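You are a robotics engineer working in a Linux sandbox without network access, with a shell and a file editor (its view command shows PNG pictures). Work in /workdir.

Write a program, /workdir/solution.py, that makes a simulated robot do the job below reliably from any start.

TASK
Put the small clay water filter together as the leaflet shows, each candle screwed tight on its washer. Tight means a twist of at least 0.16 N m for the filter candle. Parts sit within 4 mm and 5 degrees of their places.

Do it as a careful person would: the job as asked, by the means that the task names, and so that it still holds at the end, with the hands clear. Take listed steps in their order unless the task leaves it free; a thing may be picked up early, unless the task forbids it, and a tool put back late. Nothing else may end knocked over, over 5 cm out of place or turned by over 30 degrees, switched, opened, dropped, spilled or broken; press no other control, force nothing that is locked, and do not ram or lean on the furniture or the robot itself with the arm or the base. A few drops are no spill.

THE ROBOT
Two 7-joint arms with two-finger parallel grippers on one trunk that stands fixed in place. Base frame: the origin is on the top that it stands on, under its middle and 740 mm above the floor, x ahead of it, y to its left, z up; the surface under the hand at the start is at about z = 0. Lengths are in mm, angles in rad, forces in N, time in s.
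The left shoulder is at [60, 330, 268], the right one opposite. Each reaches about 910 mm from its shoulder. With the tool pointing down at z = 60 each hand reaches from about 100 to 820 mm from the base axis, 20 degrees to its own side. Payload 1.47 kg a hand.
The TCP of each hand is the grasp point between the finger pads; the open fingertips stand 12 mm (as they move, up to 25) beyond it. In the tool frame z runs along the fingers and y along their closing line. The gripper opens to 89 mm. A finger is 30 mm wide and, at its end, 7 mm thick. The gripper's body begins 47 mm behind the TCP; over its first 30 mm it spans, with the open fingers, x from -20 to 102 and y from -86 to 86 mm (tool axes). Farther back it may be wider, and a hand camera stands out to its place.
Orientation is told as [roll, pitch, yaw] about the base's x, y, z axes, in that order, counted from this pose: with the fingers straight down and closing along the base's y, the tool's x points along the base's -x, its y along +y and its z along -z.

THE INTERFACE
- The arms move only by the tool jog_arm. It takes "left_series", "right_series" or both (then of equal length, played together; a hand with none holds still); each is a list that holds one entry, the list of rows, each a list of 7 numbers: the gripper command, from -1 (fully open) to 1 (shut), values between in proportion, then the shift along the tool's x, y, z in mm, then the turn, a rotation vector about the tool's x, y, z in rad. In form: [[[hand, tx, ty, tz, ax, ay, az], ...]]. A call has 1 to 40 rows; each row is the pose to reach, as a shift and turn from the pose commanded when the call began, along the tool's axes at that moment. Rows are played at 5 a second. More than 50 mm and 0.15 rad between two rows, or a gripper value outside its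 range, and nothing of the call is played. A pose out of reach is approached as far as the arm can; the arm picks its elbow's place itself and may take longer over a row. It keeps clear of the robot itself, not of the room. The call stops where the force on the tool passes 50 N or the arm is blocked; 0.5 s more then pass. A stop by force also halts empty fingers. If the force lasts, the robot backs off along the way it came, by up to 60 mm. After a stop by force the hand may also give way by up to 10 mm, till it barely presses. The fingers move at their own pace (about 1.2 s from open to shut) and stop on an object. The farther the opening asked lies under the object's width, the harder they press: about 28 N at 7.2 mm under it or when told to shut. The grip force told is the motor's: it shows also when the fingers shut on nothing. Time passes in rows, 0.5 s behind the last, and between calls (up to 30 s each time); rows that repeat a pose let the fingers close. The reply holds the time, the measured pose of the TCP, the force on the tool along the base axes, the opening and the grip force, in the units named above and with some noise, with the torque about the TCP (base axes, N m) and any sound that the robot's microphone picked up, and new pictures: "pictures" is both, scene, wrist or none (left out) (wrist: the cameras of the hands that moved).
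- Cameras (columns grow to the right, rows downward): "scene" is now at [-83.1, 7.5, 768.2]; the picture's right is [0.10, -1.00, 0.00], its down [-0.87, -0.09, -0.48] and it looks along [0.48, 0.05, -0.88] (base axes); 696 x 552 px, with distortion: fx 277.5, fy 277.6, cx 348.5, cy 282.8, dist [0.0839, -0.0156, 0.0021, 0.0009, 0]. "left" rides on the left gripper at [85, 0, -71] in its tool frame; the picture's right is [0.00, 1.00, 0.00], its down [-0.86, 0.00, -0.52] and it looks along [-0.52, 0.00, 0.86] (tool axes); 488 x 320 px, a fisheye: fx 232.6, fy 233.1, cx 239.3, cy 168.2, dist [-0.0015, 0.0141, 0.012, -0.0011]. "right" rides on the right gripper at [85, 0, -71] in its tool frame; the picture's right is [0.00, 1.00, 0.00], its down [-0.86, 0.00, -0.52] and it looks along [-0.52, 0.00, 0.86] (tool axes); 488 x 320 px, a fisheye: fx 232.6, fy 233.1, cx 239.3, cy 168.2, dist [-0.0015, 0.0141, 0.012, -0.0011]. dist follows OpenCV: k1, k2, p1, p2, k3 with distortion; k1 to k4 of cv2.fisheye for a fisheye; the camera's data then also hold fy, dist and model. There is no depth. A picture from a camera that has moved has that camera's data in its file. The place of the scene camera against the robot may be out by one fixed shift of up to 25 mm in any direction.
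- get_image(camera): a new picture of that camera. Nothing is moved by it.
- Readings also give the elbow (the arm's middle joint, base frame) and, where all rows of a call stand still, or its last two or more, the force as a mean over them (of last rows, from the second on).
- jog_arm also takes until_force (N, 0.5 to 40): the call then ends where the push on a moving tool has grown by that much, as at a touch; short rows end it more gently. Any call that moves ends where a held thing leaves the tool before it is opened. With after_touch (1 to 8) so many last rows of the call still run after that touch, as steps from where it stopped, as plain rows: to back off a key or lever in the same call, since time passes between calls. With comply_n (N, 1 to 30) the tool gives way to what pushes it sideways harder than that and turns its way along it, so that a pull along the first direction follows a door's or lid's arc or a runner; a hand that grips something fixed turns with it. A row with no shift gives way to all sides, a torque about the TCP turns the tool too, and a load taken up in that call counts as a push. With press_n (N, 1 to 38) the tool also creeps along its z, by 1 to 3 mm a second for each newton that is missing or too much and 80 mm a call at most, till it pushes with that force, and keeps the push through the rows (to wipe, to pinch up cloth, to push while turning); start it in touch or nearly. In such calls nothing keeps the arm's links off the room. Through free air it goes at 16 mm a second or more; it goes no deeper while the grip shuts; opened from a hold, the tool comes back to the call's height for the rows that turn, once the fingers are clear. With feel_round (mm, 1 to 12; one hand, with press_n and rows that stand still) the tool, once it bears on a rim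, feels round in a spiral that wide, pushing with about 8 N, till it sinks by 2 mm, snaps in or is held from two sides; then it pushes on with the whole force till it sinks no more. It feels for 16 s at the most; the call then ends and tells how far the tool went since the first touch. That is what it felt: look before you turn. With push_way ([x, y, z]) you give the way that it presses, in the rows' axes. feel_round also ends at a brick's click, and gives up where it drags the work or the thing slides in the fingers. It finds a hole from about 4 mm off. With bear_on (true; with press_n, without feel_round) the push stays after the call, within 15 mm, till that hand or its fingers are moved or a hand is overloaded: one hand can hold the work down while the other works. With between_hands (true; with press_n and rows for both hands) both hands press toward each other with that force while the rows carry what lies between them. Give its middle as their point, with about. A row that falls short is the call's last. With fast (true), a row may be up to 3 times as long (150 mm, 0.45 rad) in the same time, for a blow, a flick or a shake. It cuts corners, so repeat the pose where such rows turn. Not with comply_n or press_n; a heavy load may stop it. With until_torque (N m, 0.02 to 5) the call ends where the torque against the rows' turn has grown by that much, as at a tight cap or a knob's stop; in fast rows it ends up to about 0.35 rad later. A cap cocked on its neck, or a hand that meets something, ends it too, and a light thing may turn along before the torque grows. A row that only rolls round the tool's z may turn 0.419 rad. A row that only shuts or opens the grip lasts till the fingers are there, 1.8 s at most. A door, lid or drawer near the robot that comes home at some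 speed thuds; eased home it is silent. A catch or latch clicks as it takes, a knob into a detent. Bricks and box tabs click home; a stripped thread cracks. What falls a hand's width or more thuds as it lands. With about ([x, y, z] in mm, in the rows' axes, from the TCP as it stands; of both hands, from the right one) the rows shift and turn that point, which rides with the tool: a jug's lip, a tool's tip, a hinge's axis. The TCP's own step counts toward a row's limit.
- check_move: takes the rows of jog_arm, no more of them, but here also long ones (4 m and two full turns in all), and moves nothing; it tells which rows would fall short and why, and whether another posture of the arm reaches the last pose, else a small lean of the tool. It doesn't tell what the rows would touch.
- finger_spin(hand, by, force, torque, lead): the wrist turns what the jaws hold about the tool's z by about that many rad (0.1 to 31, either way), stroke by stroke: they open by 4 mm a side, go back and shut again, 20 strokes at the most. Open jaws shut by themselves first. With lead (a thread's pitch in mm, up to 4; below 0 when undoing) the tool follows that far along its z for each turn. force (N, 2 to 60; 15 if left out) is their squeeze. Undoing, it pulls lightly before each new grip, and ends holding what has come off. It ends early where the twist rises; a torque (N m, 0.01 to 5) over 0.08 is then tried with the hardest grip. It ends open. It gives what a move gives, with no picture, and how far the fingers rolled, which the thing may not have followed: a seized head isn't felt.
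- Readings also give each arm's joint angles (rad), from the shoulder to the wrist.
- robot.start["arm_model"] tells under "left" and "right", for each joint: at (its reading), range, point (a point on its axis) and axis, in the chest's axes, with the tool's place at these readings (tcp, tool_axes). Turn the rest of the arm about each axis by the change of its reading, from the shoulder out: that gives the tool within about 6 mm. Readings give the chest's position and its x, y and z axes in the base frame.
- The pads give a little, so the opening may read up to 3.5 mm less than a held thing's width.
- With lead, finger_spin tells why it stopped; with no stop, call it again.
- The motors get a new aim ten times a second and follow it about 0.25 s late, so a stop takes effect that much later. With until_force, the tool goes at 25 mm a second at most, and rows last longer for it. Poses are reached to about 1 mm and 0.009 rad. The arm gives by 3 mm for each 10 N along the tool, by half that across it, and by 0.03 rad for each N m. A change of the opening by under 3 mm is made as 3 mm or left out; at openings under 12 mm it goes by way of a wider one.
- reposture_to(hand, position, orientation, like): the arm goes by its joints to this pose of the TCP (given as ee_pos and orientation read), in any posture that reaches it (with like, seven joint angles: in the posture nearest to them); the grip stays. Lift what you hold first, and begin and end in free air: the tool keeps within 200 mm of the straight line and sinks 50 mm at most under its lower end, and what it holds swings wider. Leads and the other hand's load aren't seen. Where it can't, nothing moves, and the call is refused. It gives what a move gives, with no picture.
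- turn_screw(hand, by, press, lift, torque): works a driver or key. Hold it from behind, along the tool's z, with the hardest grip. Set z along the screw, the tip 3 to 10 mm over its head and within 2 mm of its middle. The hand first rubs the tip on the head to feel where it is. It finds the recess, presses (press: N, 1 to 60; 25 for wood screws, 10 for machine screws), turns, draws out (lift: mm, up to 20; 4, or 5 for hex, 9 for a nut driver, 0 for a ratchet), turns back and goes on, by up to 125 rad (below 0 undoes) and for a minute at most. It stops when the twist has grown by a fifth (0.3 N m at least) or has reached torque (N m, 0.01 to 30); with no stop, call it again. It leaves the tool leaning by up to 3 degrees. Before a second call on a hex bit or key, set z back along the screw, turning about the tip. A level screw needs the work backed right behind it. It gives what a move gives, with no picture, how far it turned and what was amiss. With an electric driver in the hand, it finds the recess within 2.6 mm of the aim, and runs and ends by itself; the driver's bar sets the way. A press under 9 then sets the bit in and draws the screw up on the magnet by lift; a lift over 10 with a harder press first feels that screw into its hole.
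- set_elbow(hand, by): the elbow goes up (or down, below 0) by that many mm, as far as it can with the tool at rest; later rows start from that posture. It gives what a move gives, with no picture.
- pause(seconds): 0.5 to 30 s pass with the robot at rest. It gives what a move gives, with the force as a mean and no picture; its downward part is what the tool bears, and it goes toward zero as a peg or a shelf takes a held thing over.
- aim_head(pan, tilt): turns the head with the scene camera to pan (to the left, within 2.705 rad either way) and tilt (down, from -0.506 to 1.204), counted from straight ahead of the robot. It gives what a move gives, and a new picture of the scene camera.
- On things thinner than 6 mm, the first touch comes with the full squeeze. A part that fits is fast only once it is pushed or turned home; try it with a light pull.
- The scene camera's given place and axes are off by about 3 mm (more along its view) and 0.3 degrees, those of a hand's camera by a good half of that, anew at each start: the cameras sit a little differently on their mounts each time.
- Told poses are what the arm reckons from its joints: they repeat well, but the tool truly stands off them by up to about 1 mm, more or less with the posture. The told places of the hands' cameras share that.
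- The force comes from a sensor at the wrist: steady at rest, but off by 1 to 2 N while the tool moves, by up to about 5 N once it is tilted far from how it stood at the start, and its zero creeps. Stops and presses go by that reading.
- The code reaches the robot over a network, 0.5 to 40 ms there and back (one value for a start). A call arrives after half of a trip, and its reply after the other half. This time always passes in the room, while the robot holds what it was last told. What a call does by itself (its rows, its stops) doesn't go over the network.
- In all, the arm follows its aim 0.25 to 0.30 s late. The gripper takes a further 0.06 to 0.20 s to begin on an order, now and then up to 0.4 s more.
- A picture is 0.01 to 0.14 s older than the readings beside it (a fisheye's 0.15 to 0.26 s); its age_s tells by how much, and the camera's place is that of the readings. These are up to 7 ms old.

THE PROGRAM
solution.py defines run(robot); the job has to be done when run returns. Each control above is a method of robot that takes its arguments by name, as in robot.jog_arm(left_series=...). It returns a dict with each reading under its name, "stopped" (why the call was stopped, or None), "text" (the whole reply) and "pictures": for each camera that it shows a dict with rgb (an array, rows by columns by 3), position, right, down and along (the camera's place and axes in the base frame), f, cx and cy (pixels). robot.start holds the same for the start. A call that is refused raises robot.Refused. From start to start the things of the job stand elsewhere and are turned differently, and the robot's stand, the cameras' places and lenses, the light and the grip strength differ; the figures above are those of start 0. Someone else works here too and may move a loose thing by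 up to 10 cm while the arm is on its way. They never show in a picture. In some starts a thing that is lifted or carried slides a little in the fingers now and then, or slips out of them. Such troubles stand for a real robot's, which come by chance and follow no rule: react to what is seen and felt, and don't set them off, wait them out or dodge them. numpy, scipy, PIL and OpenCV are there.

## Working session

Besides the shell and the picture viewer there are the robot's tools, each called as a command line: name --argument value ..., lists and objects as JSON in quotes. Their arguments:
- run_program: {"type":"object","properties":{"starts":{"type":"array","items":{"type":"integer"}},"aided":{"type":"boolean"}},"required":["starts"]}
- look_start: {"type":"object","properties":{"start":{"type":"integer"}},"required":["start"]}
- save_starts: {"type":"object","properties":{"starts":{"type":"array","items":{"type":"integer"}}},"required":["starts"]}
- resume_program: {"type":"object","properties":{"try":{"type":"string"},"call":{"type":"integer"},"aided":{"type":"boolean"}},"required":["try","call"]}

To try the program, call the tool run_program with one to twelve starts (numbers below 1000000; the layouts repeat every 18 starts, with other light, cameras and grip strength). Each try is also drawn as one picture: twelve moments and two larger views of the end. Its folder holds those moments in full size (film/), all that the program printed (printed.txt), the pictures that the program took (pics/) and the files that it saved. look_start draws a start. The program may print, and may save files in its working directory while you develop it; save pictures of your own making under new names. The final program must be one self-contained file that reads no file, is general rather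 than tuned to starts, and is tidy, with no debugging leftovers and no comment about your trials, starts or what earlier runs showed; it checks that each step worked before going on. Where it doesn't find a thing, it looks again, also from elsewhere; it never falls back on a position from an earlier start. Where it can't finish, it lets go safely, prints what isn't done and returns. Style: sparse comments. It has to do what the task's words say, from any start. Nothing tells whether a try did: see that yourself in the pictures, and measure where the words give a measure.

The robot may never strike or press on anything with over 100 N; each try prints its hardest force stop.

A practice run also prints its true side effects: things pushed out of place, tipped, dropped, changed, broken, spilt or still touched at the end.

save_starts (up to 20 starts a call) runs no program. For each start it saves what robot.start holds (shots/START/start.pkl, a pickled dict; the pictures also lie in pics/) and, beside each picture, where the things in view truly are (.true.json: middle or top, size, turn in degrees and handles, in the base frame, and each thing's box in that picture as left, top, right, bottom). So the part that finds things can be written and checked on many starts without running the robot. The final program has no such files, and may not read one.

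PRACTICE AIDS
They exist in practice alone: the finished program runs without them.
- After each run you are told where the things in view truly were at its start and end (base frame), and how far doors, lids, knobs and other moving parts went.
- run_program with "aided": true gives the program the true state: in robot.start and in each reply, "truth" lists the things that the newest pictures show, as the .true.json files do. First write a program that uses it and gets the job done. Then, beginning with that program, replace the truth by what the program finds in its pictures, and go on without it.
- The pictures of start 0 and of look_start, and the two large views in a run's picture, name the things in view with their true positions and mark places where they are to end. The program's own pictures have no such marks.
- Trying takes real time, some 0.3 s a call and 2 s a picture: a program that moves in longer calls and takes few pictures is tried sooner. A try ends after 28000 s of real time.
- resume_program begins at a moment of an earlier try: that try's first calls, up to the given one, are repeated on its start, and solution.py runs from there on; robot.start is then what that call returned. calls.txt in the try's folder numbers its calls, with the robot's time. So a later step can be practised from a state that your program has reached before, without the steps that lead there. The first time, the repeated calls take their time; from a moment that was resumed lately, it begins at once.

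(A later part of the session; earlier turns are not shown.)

```bash
cd /workdir && cat src/e_steps.py
```

```text
# ---------------------------------------------------------------- the leaflet's steps

PITCH, TIGHT, TIGHT_ENOUGH, PUSH, CANDLE_WEIGHT = 2.0, 0.245, 0.2, 8.0, 1.2
PLATE_SEAT, WASHER_SQUASHED, RING_THICK = 137.0, 3.5, 5.0


class Job(Cell):

    def attempt(self, step, tries=12):
        for arm in self.arms:
            arm.shunned.clear()
        for failures in range(1, tries):
            try:
                return step()
            except Failed as failure:
                print(f"{failure}; trying again")
                self.recover(failure, failures)
        return step()

    def recover(self, failure, failures):
        """Gets the hands clear, finds what has strayed, and sees to it that the next try goes about it differently."""
        for arm in self.arms:
            arm.shunned.append(arm.goal)
            with contextlib.suppress(Failed):
                self.check_grip(arm)
            with contextlib.suppress(Failed):
                if arm.held and isinstance(failure, Askew):
                    arm.rise(70)
                elif arm.room(arm.q)[0] < 15:
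                    arm.rise(0)
            if arm.held and (isinstance(failure, (Askew, Blocked)) or failures % 4 == 0):
                with contextlib.suppress(Failed):
                    self.set_aside(arm)
        self.disturbed.update(self.mounted)
        if isinstance(failure, Lost):
            self.search(failure.thing)
        for thing in self.strays():
            try:
                self.observe(self.use(self.nearer(thing)), thing)
            except Lost:
                self.search(thing)
            except Failed:
                continue

    def search(self, thing):
        """Forgets where a loose thing was, and looks for it everywhere."""
        if thing in self.loose(thing.kind) and thing.kind != "lower pot":
            self.things.remove(thing)
            self.vacant.append(thing.middle)
            with contextlib.suppress(Failed):
                self.hunt([thing.kind])

    def free_hands(self):
        for arm in self.arms:
            if arm.held:
                self.set_aside(arm)

    def fetch(self, kind, suits=lambda arm, thing: True):
        """Takes a loose thing of the kind, unless one is in a hand already; returns the arm."""
        for arm in self.arms:
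            if arm.held and arm.held.kind == kind:
                return arm
        self.free_hands()
        if not self.loose(kind):
            self.hunt([kind])
        return self.pick_any(sorted(self.loose(kind), key=lambda thing: norm(thing.p - self.the("lower pot").p)), suits)

    def pick_any(self, things, suits=lambda arm, thing: True):
        """Takes the first of the things that a hand can get at, with a hand that suits it if it can; returns the arm."""
        for remedy in (self.look_again, self.make_room, None):
            choices = [(arm, thing) for thing in things for arm in self.arms if arm.distance(thing) < 880]
            choices.sort(key=lambda pair: (not suits(*pair), pair[0] is not self.nearer(pair[1])))
            for arm, thing in choices:
                with contextlib.suppress(Blocked):
                    self.pick(self.use(arm), thing)
                    return arm
            if remedy:
                remedy(things[0])
        raise Failed(f"no hand can get at the {things[0].kind}")

    def look_again(self, thing):
        arm = self.use(self.nearer(thing))
        for each in [thing] + self.neighbours(thing, 90):
            self.observe(arm, each)

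    def make_room(self, thing):
        """Moves away the loose thing that crowds this one most."""
        for other in self.neighbours(thing, 90):
            for arm in sorted(self.arms, key=lambda a: a.distance(other)):
                with contextlib.suppress(Blocked):
                    self.pick(self.use(arm), other)
                    return self.set_aside(arm, away_from=thing)

    def inspect(self, arm, thing):
        """Two slanting views of a thing from different sides."""
        views = [self.picture(arm, thing, 40)]
        return views + [self.picture(arm, thing, 40, views)]

    def measure_pot(self, views):
        """Measures the lower pot in those of the views where the things on it don't hide it."""
        return any(self.measure(self.the("lower pot"), some) for some in [views] + [[view] for view in views])

    def check_tap(self, arm):
        """Takes note if the lower pot has turned."""
        pot = self.the("lower pot")
        handle = pot.p + np.outer([115, 132, 150], self.tap) + UP * TAP_HEIGHT
        with contextlib.suppress(Blocked):
            views = [arm.view(handle, 260, 30, (), self.things)]
            if self.measure_pot(views) and visible(views[0], handle, self.things).all():
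                tap = find_tap(pot, views, bearing(self.tap) + np.radians(np.arange(-40, 41, 2)))
                self.tap = tap if tap is not None and degrees_between(tap, self.tap) > 2 else self.tap

    def take_hold(self, arm, thing):
        """Grips a thing that stands in its place."""
        release = GRIPS[thing.kind].release
        arm.set_opening(release)
        p, R, cost = axial_grasps(thing, self.board)
        i, q = arm.approach(p, R, cost, -55 * R[:, :, 2], release, lambda q: np.abs(arm.roll_room(1, q) - 4))
        arm.travel(q)
        self.grasp(arm, thing, p[i], R[i])

    def secure_candles(self):
        """Candles that lie on the board's very edge may roll off, so they are moved farther in."""
        for _ in range(8):
            self.free_hands()
            risky = [c for c in self.loose("candle") if c.tilt > 25 and c.middle[2] > 31 and self.board.inset(c.middle) < 18]
            if risky:
                self.pick_any(sorted(risky, key=lambda candle: self.board.inset(candle.middle)))
            elif self.lacks(["candle"]):
                self.hunt(["candle"])
            else:
                return
        raise Failed("the candles won't stay on the board")

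    # ---- plate

    def place_plate(self):
        arm = self.fetch("plate")
        plate, pot = arm.held, self.the("lower pot")
        self.observe(arm, pot)
        seat = Thing("plate", flat(pot.middle) + UP * (BOARD_TOP + PLATE_SEAT))
        self.bring(arm, [seat], 45, spins=bearing(-self.tap) + PLATE_LEAD + fan(3))
        self.align(arm, seat, 14)
        if not self.lower(arm, seat, 3.5):
            arm.shift(UP * 20)
            raise Failed("the plate doesn't go into the pot's mouth")
        self.let_go(arm)
        self.shift(plate, Thing("plate", flat(plate.p) + UP * seat.p[2], turn(UP * bearing(plate.R[:, 0]))))
        if not self.measure(plate, self.inspect(arm, plate), loosely=True):
            raise Failed("the plate isn't on the pot")
        if plate.tilt > 2 or norm(plate.p - seat.p) > 5:
            raise Failed("the plate sits askew")
        self.shift(plate, Thing("plate", flat(plate.p) + UP * seat.p[2], turn(UP * bearing(plate.R[:, 0]))))
        self.mounted.append(plate)

    def sight_stud(self, arm, stud):
        """Measures the plate with this stud in sight; returns the views."""
        plate, views = self.the("plate"), []
        for _ in range(3):
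            top = plate.studs[stud] + UP
            views.append(arm.view(top + 6 * heading(fan(4)), 170, 10, views, self.occluders(plate)))
            if self.measure(plate, views[-1:]) and stud in self.studs_seen:
                return views[-1:]
        self.observe(arm, plate)
        raise Failed("can't see the stud")

    # ---- washers

    def place_washer(self, stud):
        arm = self.fetch("washer")
        washer, plate = arm.held, self.the("plate")
        if degrees_between(arm.load.axis, -UP) > 25:
            raise Askew("the washer is tilted in the fingers")
        views = self.sight_stud(arm, stud)
        _, view = self.bring(arm, [Thing("washer", plate.studs[stud] - UP * STUD_LENGTH)], 55)
        self.measure(plate, views + [view])
        seat = Thing("washer", plate.studs[stud] - UP * STUD_LENGTH)
        if not any(height < 11 for height in self.pecks(arm, seat, STUD_LENGTH, 5)):
            raise Askew("the washer doesn't go onto its stud")
        self.let_go(arm)
        if not self.washer_lies(arm, washer, seat):
            self.tamp(arm, washer, seat)
            if not self.washer_lies(arm, washer, seat):
                raise Failed("the washer doesn't lie round its stud")
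        self.mounted.append(washer)

    def washer_lies(self, arm, washer, seat):
        self.shift(washer, seat)
        seen = self.measure(washer, [arm.look(), self.picture(arm, washer)], loosely=True)
        return seen and washer.tilt < 6 and norm(washer.p - seat.p) < 3

    def tamp(self, arm, washer, seat):
        """Pushes a washer that hangs on its stud down, with a fingertip on either side of the stud."""
        if norm(flat(washer.middle - seat.p)) > 10:
            raise Failed("the washer has fallen beside its stud")
        opening = 20
        self.shift(washer, seat)
        self.disturbed.add(washer)
        arm.set_opening(opening)
        p, R = np.tile(seat.at(seat.height + fingertip(opening)), (12, 1)), down(fan(12)[:, None])
        i, q = arm.approach(p, R, np.zeros(12), UP * 45, opening)
        arm.travel(q)
        arm.line(p[i], R[i], step=2, until_force=6)
        arm.rise(45)

    def pecks(self, arm, seat, length, clear):
        """Lowers the load onto a stud of that length again and again, a little aside each time; yields where it bears."""
        close, highest = [np.zeros(3), *1.3 * heading(fan(6))], 0.0
        for asides in (close, close + [*2.4 * heading(fan(12) + 0.25)]):
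            self.align(arm, seat, length + clear)
            p, R = arm.aim
            for aside in asides:
                if aside.any():
                    arm.play([(flat(arm.aim[0]) + UP * p[2], R)] + [(p + aside, R)] * 2)
                self.lower(arm, seat, 0, forces=[1.5])
                highest = max(highest, arm.carried.p[2] - seat.p[2])
                yield arm.carried.p[2] - seat.p[2]
                if asides is close and highest > length + 0.3:
                    break
            # The camera is unsure of how far off the load is; the height at which it bore on the stud settles that.
            ray = arm.carried.p - arm.pose[0] - arm.pose[1] @ arm.eye
            arm.load.p += arm.pose[1].T @ ray * np.clip(length - 1 - highest, -8, 4) / ray[2]
            arm.line(flat(arm.aim[0]) + UP * (p[2] + 3))
        arm.shift(UP * 25)

    # ---- candles

    def reaching(self, stud):
        over = np.tile(self.the("plate").studs[stud] + UP * 190, (4, 1))
        return [arm for arm in self.arms if len(arm.chain.postures(over, down(fan(4)[:, None]))[0])] or self.arms

    def fetch_candle(self, stud):
        """Gets a candle, held by its white end, into a hand that reaches over the stud; returns that arm."""
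        able = self.reaching(stud)
        for _ in range(4):
            arm = self.fetch("candle", lambda a, candle: (a.other if candle.tilt > 25 else a) in able and a.distance(candle) < 620)
            slant, height = degrees_between(arm.load.axis, -UP), (UP * (fingertip(44) - CANDLE_BITE) - arm.load.p) @ arm.load.axis
            if slant < 12 and arm in able:
                return arm
            if passable(height, slant) and arm.other in able:
                return self.hand_over(arm)
            self.set_aside(arm)
        raise Failed("can't get a candle into the right grip")

    def mount_candle(self, stud):
        arm, plate = self.regain_candle(stud) or self.start_candle(stud), self.the("plate")
        candle, tight = arm.held, self.screw(arm)
        if not tight and not self.threaded(arm):
            raise Askew("the candle doesn't catch its thread")
        self.screwer = arm
        self.let_go(arm, 50)
        if not tight:
            raise Failed("the candle doesn't tighten")
        self.shift(candle, Thing("candle", plate.studs[stud] - UP * (STUD_LENGTH - WASHER_SQUASHED)))
        self.mounted.append(candle)

    def start_candle(self, stud):
        """Sets a candle onto the stud; returns the arm that holds it."""
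        arm, plate = self.fetch_candle(stud), self.the("plate")
        views = self.sight_stud(arm, stud)
        _, view = self.bring(arm, [Thing("candle", plate.studs[stud] - UP * STUD_ENTRY)], 105,
                             q_cost=lambda q: np.abs(arm.roll_room(1, q) - 5))
        self.measure(plate, views + [view])
        if degrees_between(arm.load.axis, -UP) > 5:
            raise Askew("the candle has slid in the fingers")
        arm.burden = arm.weight()
        for height in self.pecks(arm, Thing("candle", plate.studs[stud] - UP * STUD_ENTRY), STUD_ENTRY, 9):
            if height < 3.5 or self.threaded(arm):
                return arm
        raise Askew("the candle doesn't go onto its stud")

    def regain_candle(self, stud):
        """Takes hold of a candle that was left on the stud, if there is one; returns that arm."""
        plate = self.the("plate")
        for candle in self.loose("candle"):
            if norm(flat(candle.p - plate.studs[stud])) < 25 and all(candle is not arm.held for arm in self.arms):
                arm = self.use(min(self.reaching(stud), key=lambda a: a.distance(candle)))
                self.observe(arm, candle)
                if candle.tilt < 6 and norm(flat(candle.p - plate.studs[stud])) < 25:
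                    arm.burden = arm.weight() + CANDLE_WEIGHT
                    self.take_hold(arm, candle)
                    arm.hold(candle)
                    return arm
        return None

    @staticmethod
    def threaded(arm):
        """Whether the candle has caught its thread: a light pull then takes up the plate's weight too."""
        arm.shift(UP * 4, step=2)
        caught = arm.weight() > arm.burden + 1.0
        if caught:
            arm.shift(-UP * 4, step=2)
        return caught

    def screw(self, arm):
        """Turns the held candle in, stroke by stroke; tells whether the wrist then feels it tight."""
        turned, slack = 0.0, arm.twisting(4)
        while turned < 40:
            if arm.roll_room(1) < 0.7:
                self.regrip(arm)
            before, slow = arm.pose[1], turned > 16
            stroke = min(arm.roll_room(1), 2.3 if slow else max(16.1 - turned, 0.5))
            free = arm.twist(stroke, arm.carried.p, PITCH, 0.06 if slow else 0.145, until_torque=0.08)
            turned += stroke if free else wrap(bearing(before[:, 0]) - bearing(arm.pose[1][:, 0]) - stroke / 2) + stroke / 2
            self.check_grip(arm)
            if not free:
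                break
        return self.tighten(arm, slack)

    def tighten(self, arm, slack):
        """Small turns under a push, which keeps the pot from turning along."""
        if arm.roll_room(1) < 0.35:
            self.regrip(arm)
        twists, depth = [], 0.0
        for _ in range(16):
            twists.append(arm.twisting() - slack)
            slipping = max(twists[-2:]) <= max(twists[:-2], default=0)
            if max(twists) > (TIGHT_ENOUGH if slipping else TIGHT):
                break
            sink = min(0.3 * (PUSH - arm.burden - arm.reading("contact_force")[2]), 2.5, 5 - depth)
            if sink > 0.3:
                arm.shift(-UP * sink, settle=0)
                depth += sink
            arm.twist(0.04, arm.carried.p, PITCH, 0.04)
        arm.shift(UP * depth, settle=0)
        return max(twists) > TIGHT_ENOUGH

    def regrip(self, arm):
        candle = arm.carried
        arm.set_opening(GRIPS["candle"].release)
        arm.line(flat(candle.p) + UP * arm.aim[0][2], down(bearing(-arm.aim[1][:, 0])), settle=0)
        arm.twist(-arm.roll_room(-1), arm.aim[0], 0, 0.4)
        arm.trim(np.zeros(3), candle.p)
        arm.set_opening(0)
        arm.hold(arm.held, Thing("candle", flat(arm.pose[0]) + UP * candle.p[2]))

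    def measure_turn(self, views):
        """Measures the plate's turn by the candles on it; tells whether they show."""
        plate, candles = self.the("plate"), [t for t in self.mounted if t.kind == "candle"]
        turned = [[Thing("candle", plate.p + turn(UP * lag) @ (candle.p - plate.p)) for candle in candles]
                  for lag in np.radians(np.arange(-54, 55, 6))]
        trials = max(turned, key=lambda trio: sum(likeness(t, views, [o for o in trio + [plate] if o is not t]) for t in trio))
        lags = [wrap(bearing(trial.p - plate.p) - bearing(candle.p - plate.p)) for trial, candle in zip(trials, candles)
                if fit(trial, views, near(trial, 30, 0.7, 0.4), trials + [plate]) > 0.42]
        if len(lags) > 1:
            self.shift(plate, Thing("plate", plate.p, turn(UP * np.median(lags)) @ plate.R))
        return len(lags) > 1

    def centre_plate(self):
        """Tightening shifts and turns the plate; the last candle serves as a handle to bring it back."""
        self.free_hands()
        arm, plate, pot = self.use(self.screwer), self.the("plate"), self.the("lower pot")
        self.check_tap(arm)
        for tries_left in (2, 1, 0):
            views = self.inspect(arm, plate)
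            if not (self.measure(plate, views) and self.measure_turn(views)):
                self.observe(arm, plate)
                raise Failed("can't make out how the plate sits")
            self.measure_pot(views)
            # It is turned clockwise only, the way that keeps the candle tight.
            excess = max(0.0, (bearing(plate.R[:, 0]) - bearing(-self.tap) + 0.06) % (2 * np.pi / 3) - 0.06)
            if norm(flat(pot.p - plate.p)) < 1.3 and excess < 0.035 or not tries_left:
                return self.disturbed.discard(plate)
            goal = Thing("plate", flat(pot.p) + UP * plate.p[2], turn(-UP * excess) @ plate.R)
            self.take_hold(arm, self.mounted[-1])
            (p, R), poses = arm.aim, []
            for k in np.linspace(0, 1, 4 + int(excess / 0.04))[1:]:
                spin = turn(-UP * excess * k)
                poses.append((plate.p + (goal.p - plate.p) * k + spin @ (p - plate.p), spin @ R))
            arm.play(poses + poses[-1:])
            self.shift(plate, goal)
            arm.set_opening(GRIPS["candle"].release)
            arm.rise(50)

    # ---- sealing ring

    def place_ring(self):
        plate = self.the("plate")
        if plate in self.disturbed:
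            self.centre_plate()
        inside = [ring for ring in self.loose("ring") if norm(ring.p - plate.at(PLATE_FLOOR)) < 40
                  and all(ring is not arm.held for arm in self.arms)]
        ring = inside[0] if inside else self.lay_ring()
        for _ in range(3):
            self.find_ring(self.use(self.nearer(ring)), ring)
            if ring.tilt < 3.3 and norm(ring.p - plate.at(PLATE_FLOOR + 2)) < 4:
                self.shift(ring, Thing("ring", flat(ring.p) + UP * plate.at(PLATE_FLOOR)[2]))
                self.mounted.append(ring)
                return
            self.nudge_ring(ring)
        raise Failed("the ring doesn't lie on the plate's floor")

    def lay_ring(self):
        """Lowers the ring over the candles and lets it go; returns it."""
        arm = self.fetch("ring")
        ring, plate = arm.held, self.the("plate")
        if degrees_between(arm.load.axis, -UP) > 8:
            raise Askew("the ring droops in the fingers")
        views = self.observe(arm, plate)
        for drop in range(22, 50, 3):
            with contextlib.suppress(Blocked):
                self.bring(arm, [Thing("ring", plate.at(PLATE_FLOOR + drop))], 115 - drop, spins=fan(72))
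                break
        else:
            raise Blocked("no room for the ring")
        self.align(arm, Thing("ring", plate.at(PLATE_FLOOR)), drop + 8)
        self.measure(plate, views + [self.check_load(arm)])
        # The fingers don't fit between the candles and the rim, so the ring is let go with their tips just over the rim.
        tips = arm.pose[0][2] - fingertip(arm.width) - plate.at(plate.height)[2]
        height = arm.carried.p[2] - plate.at(PLATE_FLOOR)[2] - tips + drop - 19.5
        self.align(arm, Thing("ring", plate.at(PLATE_FLOOR)), height, 0.35)
        self.let_go(arm)
        return ring

    def find_ring(self, arm, ring):
        """Measures the ring in the plate by its inner edge, as the outer one lies in the rim's shadow."""
        plate = self.the("plate")
        self.shift(ring, Thing("ring", plate.at(PLATE_FLOOR)))
        views = [self.picture(arm, ring, 25)]
        views.append(self.picture(arm, ring, 25, views))
        trials = [Thing("ring", plate.at(PLATE_FLOOR + 9), turn(0.115 * way)) for way in heading(fan(6))]
        best = 0.0, None
        for trial in [ring.copy()] + trials + [Thing("ring", plate.at(plate.height))]:
            quality = fit(trial, views, near(trial, 10, 6, 4), self.occluders(ring), within=ring.radius - 5)
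            best = max(best, (quality, trial), key=lambda pair: pair[0])
            if best[0] > 0.85:
                break
        if best[0] < 0.5:
            raise Lost(ring)
        self.shift(ring, best[1])
        self.disturbed.discard(ring)

    def nudge_ring(self, ring):
        """Pushes the side of the ring that hangs on the rim inward, with the tips of the shut fingers."""
        plate = self.the("plate")
        out = unit(flat(-ring.axis if ring.tilt > 3.3 else ring.p - plate.p))
        lean, quarter = np.transpose(list(itertools.product((0.0, 0.2, 0.4), range(4))))
        leaning = turn(np.cross(UP, out) * lean[:, None])
        R = leaning @ down((bearing(out) + quarter * np.pi / 2)[:, None])
        edge = plate.at(plate.height + 2) + out * (plate.radius + 7)
        p = edge + leaning @ out * np.where(quarter % 2, 7, 15)[:, None] - R[:, :, 2] * fingertip(0)
        for arm in sorted(self.arms, key=lambda a: a.distance(ring)):
            with contextlib.suppress(Blocked):
                self.use(arm).set_opening(0)
                i, q = arm.approach(p, R, 3 * lean + 2 * (quarter != 2), UP * 60 + out * 10, 0)
                arm.travel(q)
                if arm.line(p[i], R[i], step=5, until_force=4):
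                    arm.shift(-out * (plate.radius + 7 - ring.radius + 1), step=1, until_force=3)
                arm.shift(out * 8)
                arm.rise(50)
                return

    # ---- upper pot and lid

    def stack(self, kind, base, height, rise, entry):
        """Sets a thing of the kind on the base, whose rim stands entry over the seat."""
        arm = self.fetch(kind)
        thing, pot, before = arm.held, self.the("lower pot"), base.at(height)
        self.observe(arm, base)
        guesses_of_axis = [p for p in (base.p, before, pot.p) if norm(flat(p - base.p)) < 3]
        seat = Thing(kind, flat(np.mean(guesses_of_axis, 0)) + UP * base.at(height)[2])
        self.bring(arm, [seat], rise)
        if rise > entry + 40:
            self.align(arm, seat, rise - 5)
        self.set_down(arm, seat, entry + 4)
        for tries_left in (2, 1, 0):
            views = self.inspect(arm, thing)
            if not self.measure(thing, views, loosely=True):
                raise Failed(f"the {kind} isn't in its place")
            if thing.tilt > 2.2 or thing.p[2] - seat.p[2] > 3 or norm(thing.p - seat.p) > 5.5:
                raise Failed(f"the {kind} sits askew")
            self.shift(thing, Thing(kind, flat(thing.middle) + UP * seat.p[2]))
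            if not self.measure_pot(views) or norm(flat(pot.middle - thing.p)) < 2 or not tries_left:
                break
            seat = Thing(kind, flat(pot.middle) + UP * seat.p[2])
            self.take_hold(arm, thing)
            arm.hold(thing)
            arm.shift(UP * 3, step=2)
            self.set_down(arm, seat, 3)
        self.mounted.append(thing)

    def set_down(self, arm, seat, height):
        """Lets the load go where it bears; should that be on the rim, it is taken up again in a fresh grip."""
        thing = arm.held
        self.align(arm, seat, height)
        self.lower(arm, seat, 3.5, forces=(4, 4), beyond=9)
        self.let_go(arm)
        self.shift(thing, seat)

    def place_upper_pot(self):
        plate = self.the("plate")
        self.stack("upper pot", plate, PLATE_FLOOR + RING_THICK, 112, plate.height - PLATE_FLOOR - RING_THICK)

    def place_lid(self):
        pot = self.the("upper pot")
        self.stack("lid", pot, pot.height - LID_SPIGOT, 45, LID_SPIGOT)

    def withdraw(self):
        """Puts down what is still in a hand, and parks the arms."""
        for arm in self.arms:
            for _ in range(3):
                with contextlib.suppress(Failed):
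                    self.check_grip(arm)
                    if arm.held:
                        self.set_aside(arm)
            with contextlib.suppress(Failed):
                arm.park()


def run(robot):
    job = Job(robot)
    steps = [("finding the parts", job.survey), ("securing the candles", job.secure_candles), ("the plate", job.place_plate)]
    steps += [(f"washer {stud + 1}", functools.partial(job.place_washer, stud)) for stud in range(3)]
    steps += [(f"candle {stud + 1}", functools.partial(job.mount_candle, stud)) for stud in range(3)]
    steps += [("centring the plate", job.centre_plate), ("the sealing ring", job.place_ring),
              ("the upper pot", job.place_upper_pot), ("the lid", job.place_lid)]
    for done, (_, step) in enumerate(steps):
        try:
            job.attempt(step)
        except Exception as failure:
            print(f"Stopped: {failure}. Not done: {', '.join(name for name, _ in steps[done:])}.")
            break
    else:
        print("The filter is put together.")
    job.withdraw()
```

```bash
cd /workdir && cat src/c_motion.py
```

```text
# ---------------------------------------------------------------- motion

SAFE_HEIGHT = 185.0


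class Arm:
    """One arm: where it is, what it holds, and collision-checked ways of moving it."""

    def __init__(self, cell, hand):
        self.cell, self.robot, self.hand = cell, cell.robot, hand
        self.chain = Chain(cell.robot.start, hand)
        self.aim = self.goal = self.pose
        self.opening, self.shunned = FULL_OPEN, []
        self.held = self.load = self.taken = None
        self.burden, self.snagged, self.shut_to = 0.0, False, 0.0
        self.mount = np.zeros(6)
        (eye, axes), (p, R) = camera_pose(cell.robot.start["pictures"][hand]), self.pose
        self.eye, self.eye_axes, self.sight = R.T @ (eye - p), R.T @ axes, R.T @ axes[:, 2]

    def reading(self, name):
        return np.array(self.cell.reply[f"{self.hand}_{name}"], float)

    @property
    def pose(self):
        return self.reading("ee_pos"), Rotation.from_euler("xyz", self.reading("orientation")).as_matrix() @ FINGERS_DOWN

    @property
    def q(self):
        return self.reading("joint angles")

    @property
    def width(self):
        return float(self.reading("gripper_width"))

    @property
    def carried(self):
        return self.load.carried_to(self.pose)

    def hold(self, thing, where=None):
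        """Takes note of what is in the hand, and where it was as the fingers shut."""
        self.held, self.load = thing, thing and (where or thing).seen_from(self.pose)
        self.taken, self.snagged, self.shut_to = thing and self.load.copy(), False, self.width

    def grips(self, least):
        return self.width > least and self.reading("grasp_force") > 1.2

    def distance(self, thing):
        return norm(flat(thing.middle - self.chain.shoulder))

    def spheres(self):
        centres, radii = hand_spheres(self.width)
        skin = self.load.skin() if self.load else np.zeros((0, 3))
        return np.vstack([centres, skin]), np.r_[radii, np.zeros(len(skin))]

    def protrusion(self, R):
        """How far the fingertips stand below the load with the tool turned like that."""
        centres, radii = finger_spheres(self.width)
        return np.maximum(0, (R[..., 2, :] @ self.load.skin().T).min(-1) - (R[..., 2, :] @ centres.T - radii).min(-1))

    @property
    def other(self):
        return next(arm for arm in self.cell.arms if arm is not self)

    def obstacles(self):
        other = self.other
        links, radii = other.chain.link_spheres(other.q)
        rival = [Balls(links[0], radii + 25), Balls(*placed(hand_spheres(other.width), *other.pose)), other.chain.pedestal]
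        return self.cell.obstacles() + rival + [HEAD_POST] + ([other.carried] if other.held else [])

    def room(self, q):
        """The least gap between the whole arm and its surroundings, for each posture."""
        obstacles = self.obstacles()
        hand = placed(self.spheres(), *self.chain.forward(q)[:2])
        return np.minimum(clearance(hand, obstacles + [self.chain.pedestal]),
                          clearance(self.chain.link_spheres(q), obstacles))

    def follow(self, q, poses):
        """The postures that straight moves through the poses lead to, or None if they are out of reach."""
        start = tuple(x[0] for x in self.chain.forward(q)[:2])
        postures = [q]
        for a, b in zip([start] + poses, poses):
            for p, R in between(a, b, 25, 0.15):
                q, reached = self.chain.solve(p, R, q, steps=8)
                if not (reached & self.chain.allowed(q, 0.05)).all():
                    return None
                postures.append(q[0])
        return np.array(postures)

    def play(self, poses, opening=None, **options):
        """Plays the poses as rows; tells whether they ran to their end."""
        if opening is not None:
            self.opening = opening
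        grip = float(np.clip(1 - 2 * self.opening / FULL_OPEN, -1, 1))
        for first in range(0, len(poses), 40):
            p0, R0 = self.aim
            part = poses[first:first + 40]
            rows = [[grip, *(R0.T @ (p - p0)).tolist(), *rotvec(R0.T @ R).tolist()] for p, R in part]
            try:
                self.cell.reply = self.robot.jog_arm(**{f"{self.hand}_series": [rows]}, **options)
            except self.robot.Refused as refusal:
                raise Failed(f"the {self.hand} arm can't move so: {refusal}") from None
            if self.cell.reply["stopped"] or norm(self.pose[0] - part[-1][0]) > 6:
                self.aim = self.pose
                return False
            self.aim = part[-1]
        return True

    def line(self, p, R=None, step=30.0, settle=1, **options):
        goal = np.array(p, float), self.aim[1] if R is None else R
        return self.play(between(self.aim, goal, step, min(0.14, step / 150)) + [goal] * settle, **options)

    def shift(self, delta, **options):
        return self.line(self.aim[0] + delta, **options)

    def set_opening(self, opening):
        if opening != self.opening:
            self.play([self.aim], opening)

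    def trim(self, point, goal, tolerance=0.6):
        """Corrects by what a point of the tool falls short of its goal; a small detour frees the joints."""
        for _ in range(3):
            p, R = self.pose
            error = flat(goal - p - R @ point)
            if norm(error) < tolerance:
                break
            p, R = self.aim
            self.play([(p + error + [2, 0, 0], R), (p + error + [0, 2, 0], R)] + [(p + error, R)] * 2)

    def roll_room(self, sense, q=None):
        """How far the wrist can still roll, clockwise as seen from behind the tool for a positive sense."""
        q = self.q if q is None else q
        return 2.7 - sense * np.sign(self.chain.axis[6] @ self.chain.tool[:, 2]) * q[..., 6]

    def twist(self, angle, pivot, pitch, step, **options):
        """Turns the tool clockwise round the vertical through the pivot, sinking as a thread of that pitch does."""
        p, R = self.aim
        pivot = pivot + p - self.pose[0] if pitch else p
        poses = [(pivot + turn(-UP * a) @ (p - pivot) - UP * a * pitch / (2 * np.pi), turn(-UP * a) @ R)
                 for a in np.linspace(0, angle, 1 + int(np.ceil(abs(angle) / step)))[1:]]
        return self.play(poses, **options)

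    def weight(self):
        self.cell.reply = self.robot.pause(seconds=1.0)
        return -self.reading("contact_force")[2]

    def twisting(self, readings=2):
        """The torque that resists a clockwise turn."""
        total = 0.0
        for _ in range(readings):
            self.cell.reply = self.robot.pause(seconds=0.5)
            total += self.reading("moment")[2]
        return total / readings

    def ease_out(self):
        """Draws the load aside where something overhangs it."""
        (p, R), things = self.aim, self.cell.standing()
        asides = np.vstack([np.zeros(3)] + [reach * heading(fan(12)) for reach in (10, 20, 35)]) + UP * 3
        ways = [asides / 2 + UP * 1.5] + [asides + UP * height for height in (0, 15, 30, 50, 75)]
        gaps = np.min([clearance(placed(self.spheres(), p + way, R), things) for way in ways], 0)
        best = (np.minimum(gaps, 3) - norm(asides, axis=1) / 12).argmax()
        if best and self.follow(self.q, [(p + asides[best], R)]) is not None:
            self.play([(p + UP * 3, R)] + between((p + UP * 3, R), (p + asides[best], R), 5), until_force=5)

    def rise(self, least=30):
        """Straight up till the hand and its load are clear; where the reach ends too soon, on from the shoulder."""
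        poses, q, best = [self.aim], self.q, (-np.inf, 0)
        for step in range(1, 22):
            p, R = poses[-1]
            path = self.follow(q, [(p + UP * 10, R)])
            if path is not None:
                q = path[-1]
                poses.append((p + UP * 10, R))
            elif self.room(q)[0] < 3:
                q = q - [0, 0.02, 0, 0, 0, 0, 0]
                poses.append(tuple(x[0] for x in self.chain.forward(q)[:2]))
            else:
                break
            best = max(best, (min(self.room(q)[0], 20) + min(0, 10 * step - least) * 10 - step / 10, step))
            if 10 * step >= least and best[0] > 15:
                break
        if not self.play(poses[2:best[1]:2] + [poses[best[1]]] * 2):
            self.cell.check_grip(self)
            raise Failed(f"the {self.hand} hand was stopped going up")

    def route(self, goal, margin):
        """Postures on a free way to the goal, by way of raised ones where needed; None if there is no way."""
        start = self.q
        stops = [start + (goal - start) * k for k in (0, 0.5, 1)]
        nodes = [start, goal]
        for q in stops:
            nodes += [q + [0, -lean, 0, 0, 0, lean * level, 0] for lean in (0.25, 0.55) for level in (0, 1)]
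            nodes += [np.array([q[0], -0.3, 0, 1.75, 0, 1.55, q[6]]), np.array([q[0], -0.45, 0, 1.75, *q[4:]])]
            p, R = self.chain.forward(q)[:2]
            lifted, reached = self.chain.solve(p + np.outer([70, 150, 240, 320], UP), R, [q] * 4, fixed_swivel=True)
            nodes += list(lifted[reached])
        nodes = np.array(nodes)
        room = self.room(nodes)
        fit_to_use = (room > margin) & self.chain.allowed(nodes)
        p, R = self.chain.forward(nodes)[:2]
        height, steepness = p[:, 2], -R[:, 2, 2]
        if self.load and self.load.radius > 30:
            fit_to_use &= steepness > min(0.97, *steepness[:2])
        usable = {0, 1, *np.flatnonzero(fit_to_use).tolist()}
        toll = 0.3 + np.maximum(0, height - height[:2].max()) / 150 * bool(self.load)
        queue, done = [(0.0, 0.0, [0])], set()
        while queue:
            _, cost, way = heapq.heappop(queue)
            last = way[-1]
            if last in done:
                continue
            if len(way) > 1:
                before = way[-2]
                k = np.linspace(0, 1, 6 + int(np.abs(nodes[last] - nodes[before])[:4].max() * 30))
                need = np.minimum(margin, np.minimum(room[before] + 60 * k, room[last] + 60 * (1 - k)) - 2)
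                if (self.room(nodes[before] + k[:, None] * (nodes[last] - nodes[before])) < need).any():
                    continue
            if last == 1:
                return list(nodes[way[1:]])
            done.add(last)
            for i in usable - done:
                total = cost + norm(nodes[i] - nodes[last]) + toll[i]
                heapq.heappush(queue, (total + norm(nodes[i] - goal), total, way + [i]))
        return None

    def travel(self, goal):
        self.goal = tuple(x[0] for x in self.chain.forward(goal)[:2])
        stops = self.route(goal, 20) or self.route(goal, 12) or self.route(goal, 6)
        if not stops:
            raise Blocked(f"the {self.hand} arm finds no free way")
        for stop in stops:
            start = self.q
            pieces = int(np.ceil((np.abs(stop - start) / [1.1, 1.1, 1.1, 1.1, 1.6, 1.4, 4]).max() + 1e-6))
            for k in range(1, pieces + 1):
                self.reposture(start + (stop - start) * k / pieces)

    def reposture(self, q, halvings=2):
        """Goes straight to the posture; a way that the robot refuses is tried in halves."""
        p, R = (x[0] for x in self.chain.forward(q)[:2])
        try:
            self.cell.reply = self.robot.reposture_to(
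                hand=self.hand, position=p.tolist(), like=q.tolist(),
                orientation=Rotation.from_matrix(R @ FINGERS_DOWN).as_euler("xyz").tolist())
        except self.robot.Refused as refusal:
            if not halvings:
                raise Failed(f"the {self.hand} arm can't go there: {refusal}") from None
            self.reposture((self.q + q) / 2, halvings - 1)
            return self.reposture(q, halvings - 1)
        self.aim = p, R
        if self.cell.reply["stopped"] or norm(self.pose[0] - p) > 6:
            self.aim = self.pose
            self.cell.check_grip(self)
            raise Failed(f"the {self.hand} arm was stopped on its way")
        self.cell.check_hang(self)

    def choices(self, p, R, cost, margin, q_cost=None):
        """Free postures for the poses, as (index of the pose, joint angles, cost), the cheap and near ones first."""
        for spot, axes in self.shunned:
            cost = cost + 5 * ((norm(p - spot, axis=1) < 40) & (np.sum(R * axes, (1, 2)) > 2.85))
        for swivels in ((0.0,), (-0.5, 0.5), (-1.0, 1.0)) if len(p) else ():
            index, q = self.chain.postures(p, R, swivels)
            if len(q):
                room = self.room(q)
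                total = cost[index] + 0.3 * norm(q - self.q, axis=1) + np.maximum(0, 30 - room) ** 2 / 120
                total += q_cost(q) if q_cost else 0
                yield from [(index[i], q[i], total[i]) for i in np.argsort(total) if room[i] > margin][:25]

    def go(self, p, R, cost, margin=15.0):
        """Goes to the best of the poses."""
        for _, q, _ in self.choices(p, R, cost, margin):
            return self.travel(q)
        raise Blocked(f"the {self.hand} arm has no free posture there")

    def approach(self, p, R, cost, back, opening, q_cost=None):
        """The best of the poses that can be reached straight from back of it: its index and the posture back of it."""
        obstacles, hand = self.obstacles(), hand_spheres(opening)
        back = np.broadcast_to(back, p.shape)
        nearby = [o for o in obstacles if o.gap(p).min() < 300]
        gap = np.min([clearance(placed(hand, p + back * k + UP * 4, R), nearby) for k in (0, 0.2, 0.45, 0.7)], 0)
        in_reach = norm(p + back - 247 * R[:, :, 2] - self.chain.shoulder, axis=1) < 715
        cost = np.where(in_reach & (gap > 1.5), cost + np.maximum(0, 10 - gap) / 4, np.inf)
        keep = np.argsort(cost)[:min(400, np.isfinite(cost).sum())]
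        best = np.inf, None
        for i, q, total in self.choices((p + back)[keep], R[keep], cost[keep], 4, q_cost):
            i = keep[i]
            path = self.follow(q, [(p[i], R[i]), (p[i] + UP * 40, R[i])]) if total < best[0] else None
            room = -1 if path is None else clearance(self.chain.link_spheres(path), obstacles).min()
            total += max(0, 18 - room) ** 2 / 40
            if room > 0 and total < best[0]:
                best = total, (i, q)
            if room > 17:
                break
        if not best[1]:
            raise Blocked(f"the {self.hand} hand has no free way in")
        return best[1]

    def park(self):
        side = np.sign(self.chain.shoulder[1])
        ways = side * np.array([0.4, 0.2, 0.0])
        p = flat(self.chain.shoulder) + 240 * heading(ways) + UP * 440
        if norm(self.pose[0] - p, axis=1).min() > 30:
            self.go(p, np.array([down(way + np.pi) for way in ways]), np.arange(3.0))

    def look(self):
        self.cell.reply = self.robot.pause(seconds=0.5)
        return View(self.robot.get_image(camera=self.hand)["pictures"][self.hand], self)

    def view(self, points, distance, slant=0.0, unlike=(), occluders=(), yaws=fan(12)):
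        """A picture of the points from about that far, that many degrees from above, and from another side than unlike."""
        target = points.mean(0)
        tilts = (0,) if self.load and self.load.radius > 30 else (0, 0.27, 0.54) if slant < 30 else (-0.3, 0, 0.27)
        sides = (0, -0.55, 0.55) if self.load and self.load.radius > 30 else (0,)
        yaw, tilt, pitch, side, far = np.transpose(list(itertools.product(
            yaws, tilts, (-0.1, 0.08, 0.26, 0.42), sides, (0.85, 1, 1.3, 1.7))))
        R = turn(yaw[:, None] * UP) @ FINGERS_DOWN @ turn(tilt[:, None] * [0, 1, 0])
        ways = np.einsum("nij,njk,k->ni", R, turn(np.column_stack([side, pitch, 0 * side])), self.sight)
        eyes = target - ways * distance * far[:, None]
        p = eyes - R @ self.eye
        cost = np.abs(degrees_between(ways, -UP) - slant) / 15 + 3 * np.abs(pitch - 0.15) + np.abs(side) + 4 * np.abs(np.log(far))
        for view in unlike:
            cost += np.maximum(0, 25 + 0.7 * slant - degrees_between(ways, target - view.camera()[0])) / 6
        cost += np.maximum(0, SAFE_HEIGHT - p[:, 2]) / 5
        keep = np.argsort(cost)[:400]
        p, R, eyes, points = p[keep], R[keep], eyes[keep], points[::len(points) // 16 | 1]
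        local = (points - p[:, None]) @ R
        seen = in_sight(self.eye, local, [Balls(*finger_spheres(self.width))] + [self.load] * bool(self.load))
        seen &= in_sight(eyes[:, None], points + 0 * local, [o for o in occluders if o.gap(target) < 200])
        ray = unit(local - self.eye)
        seen &= (np.abs(ray @ np.cross([0, 1, 0], self.sight)) < 0.6) & (ray @ self.sight > 0.6)
        self.go(p, R, cost[keep] + 10 * (1 - seen.mean(1)), 20)
        return self.look()
```

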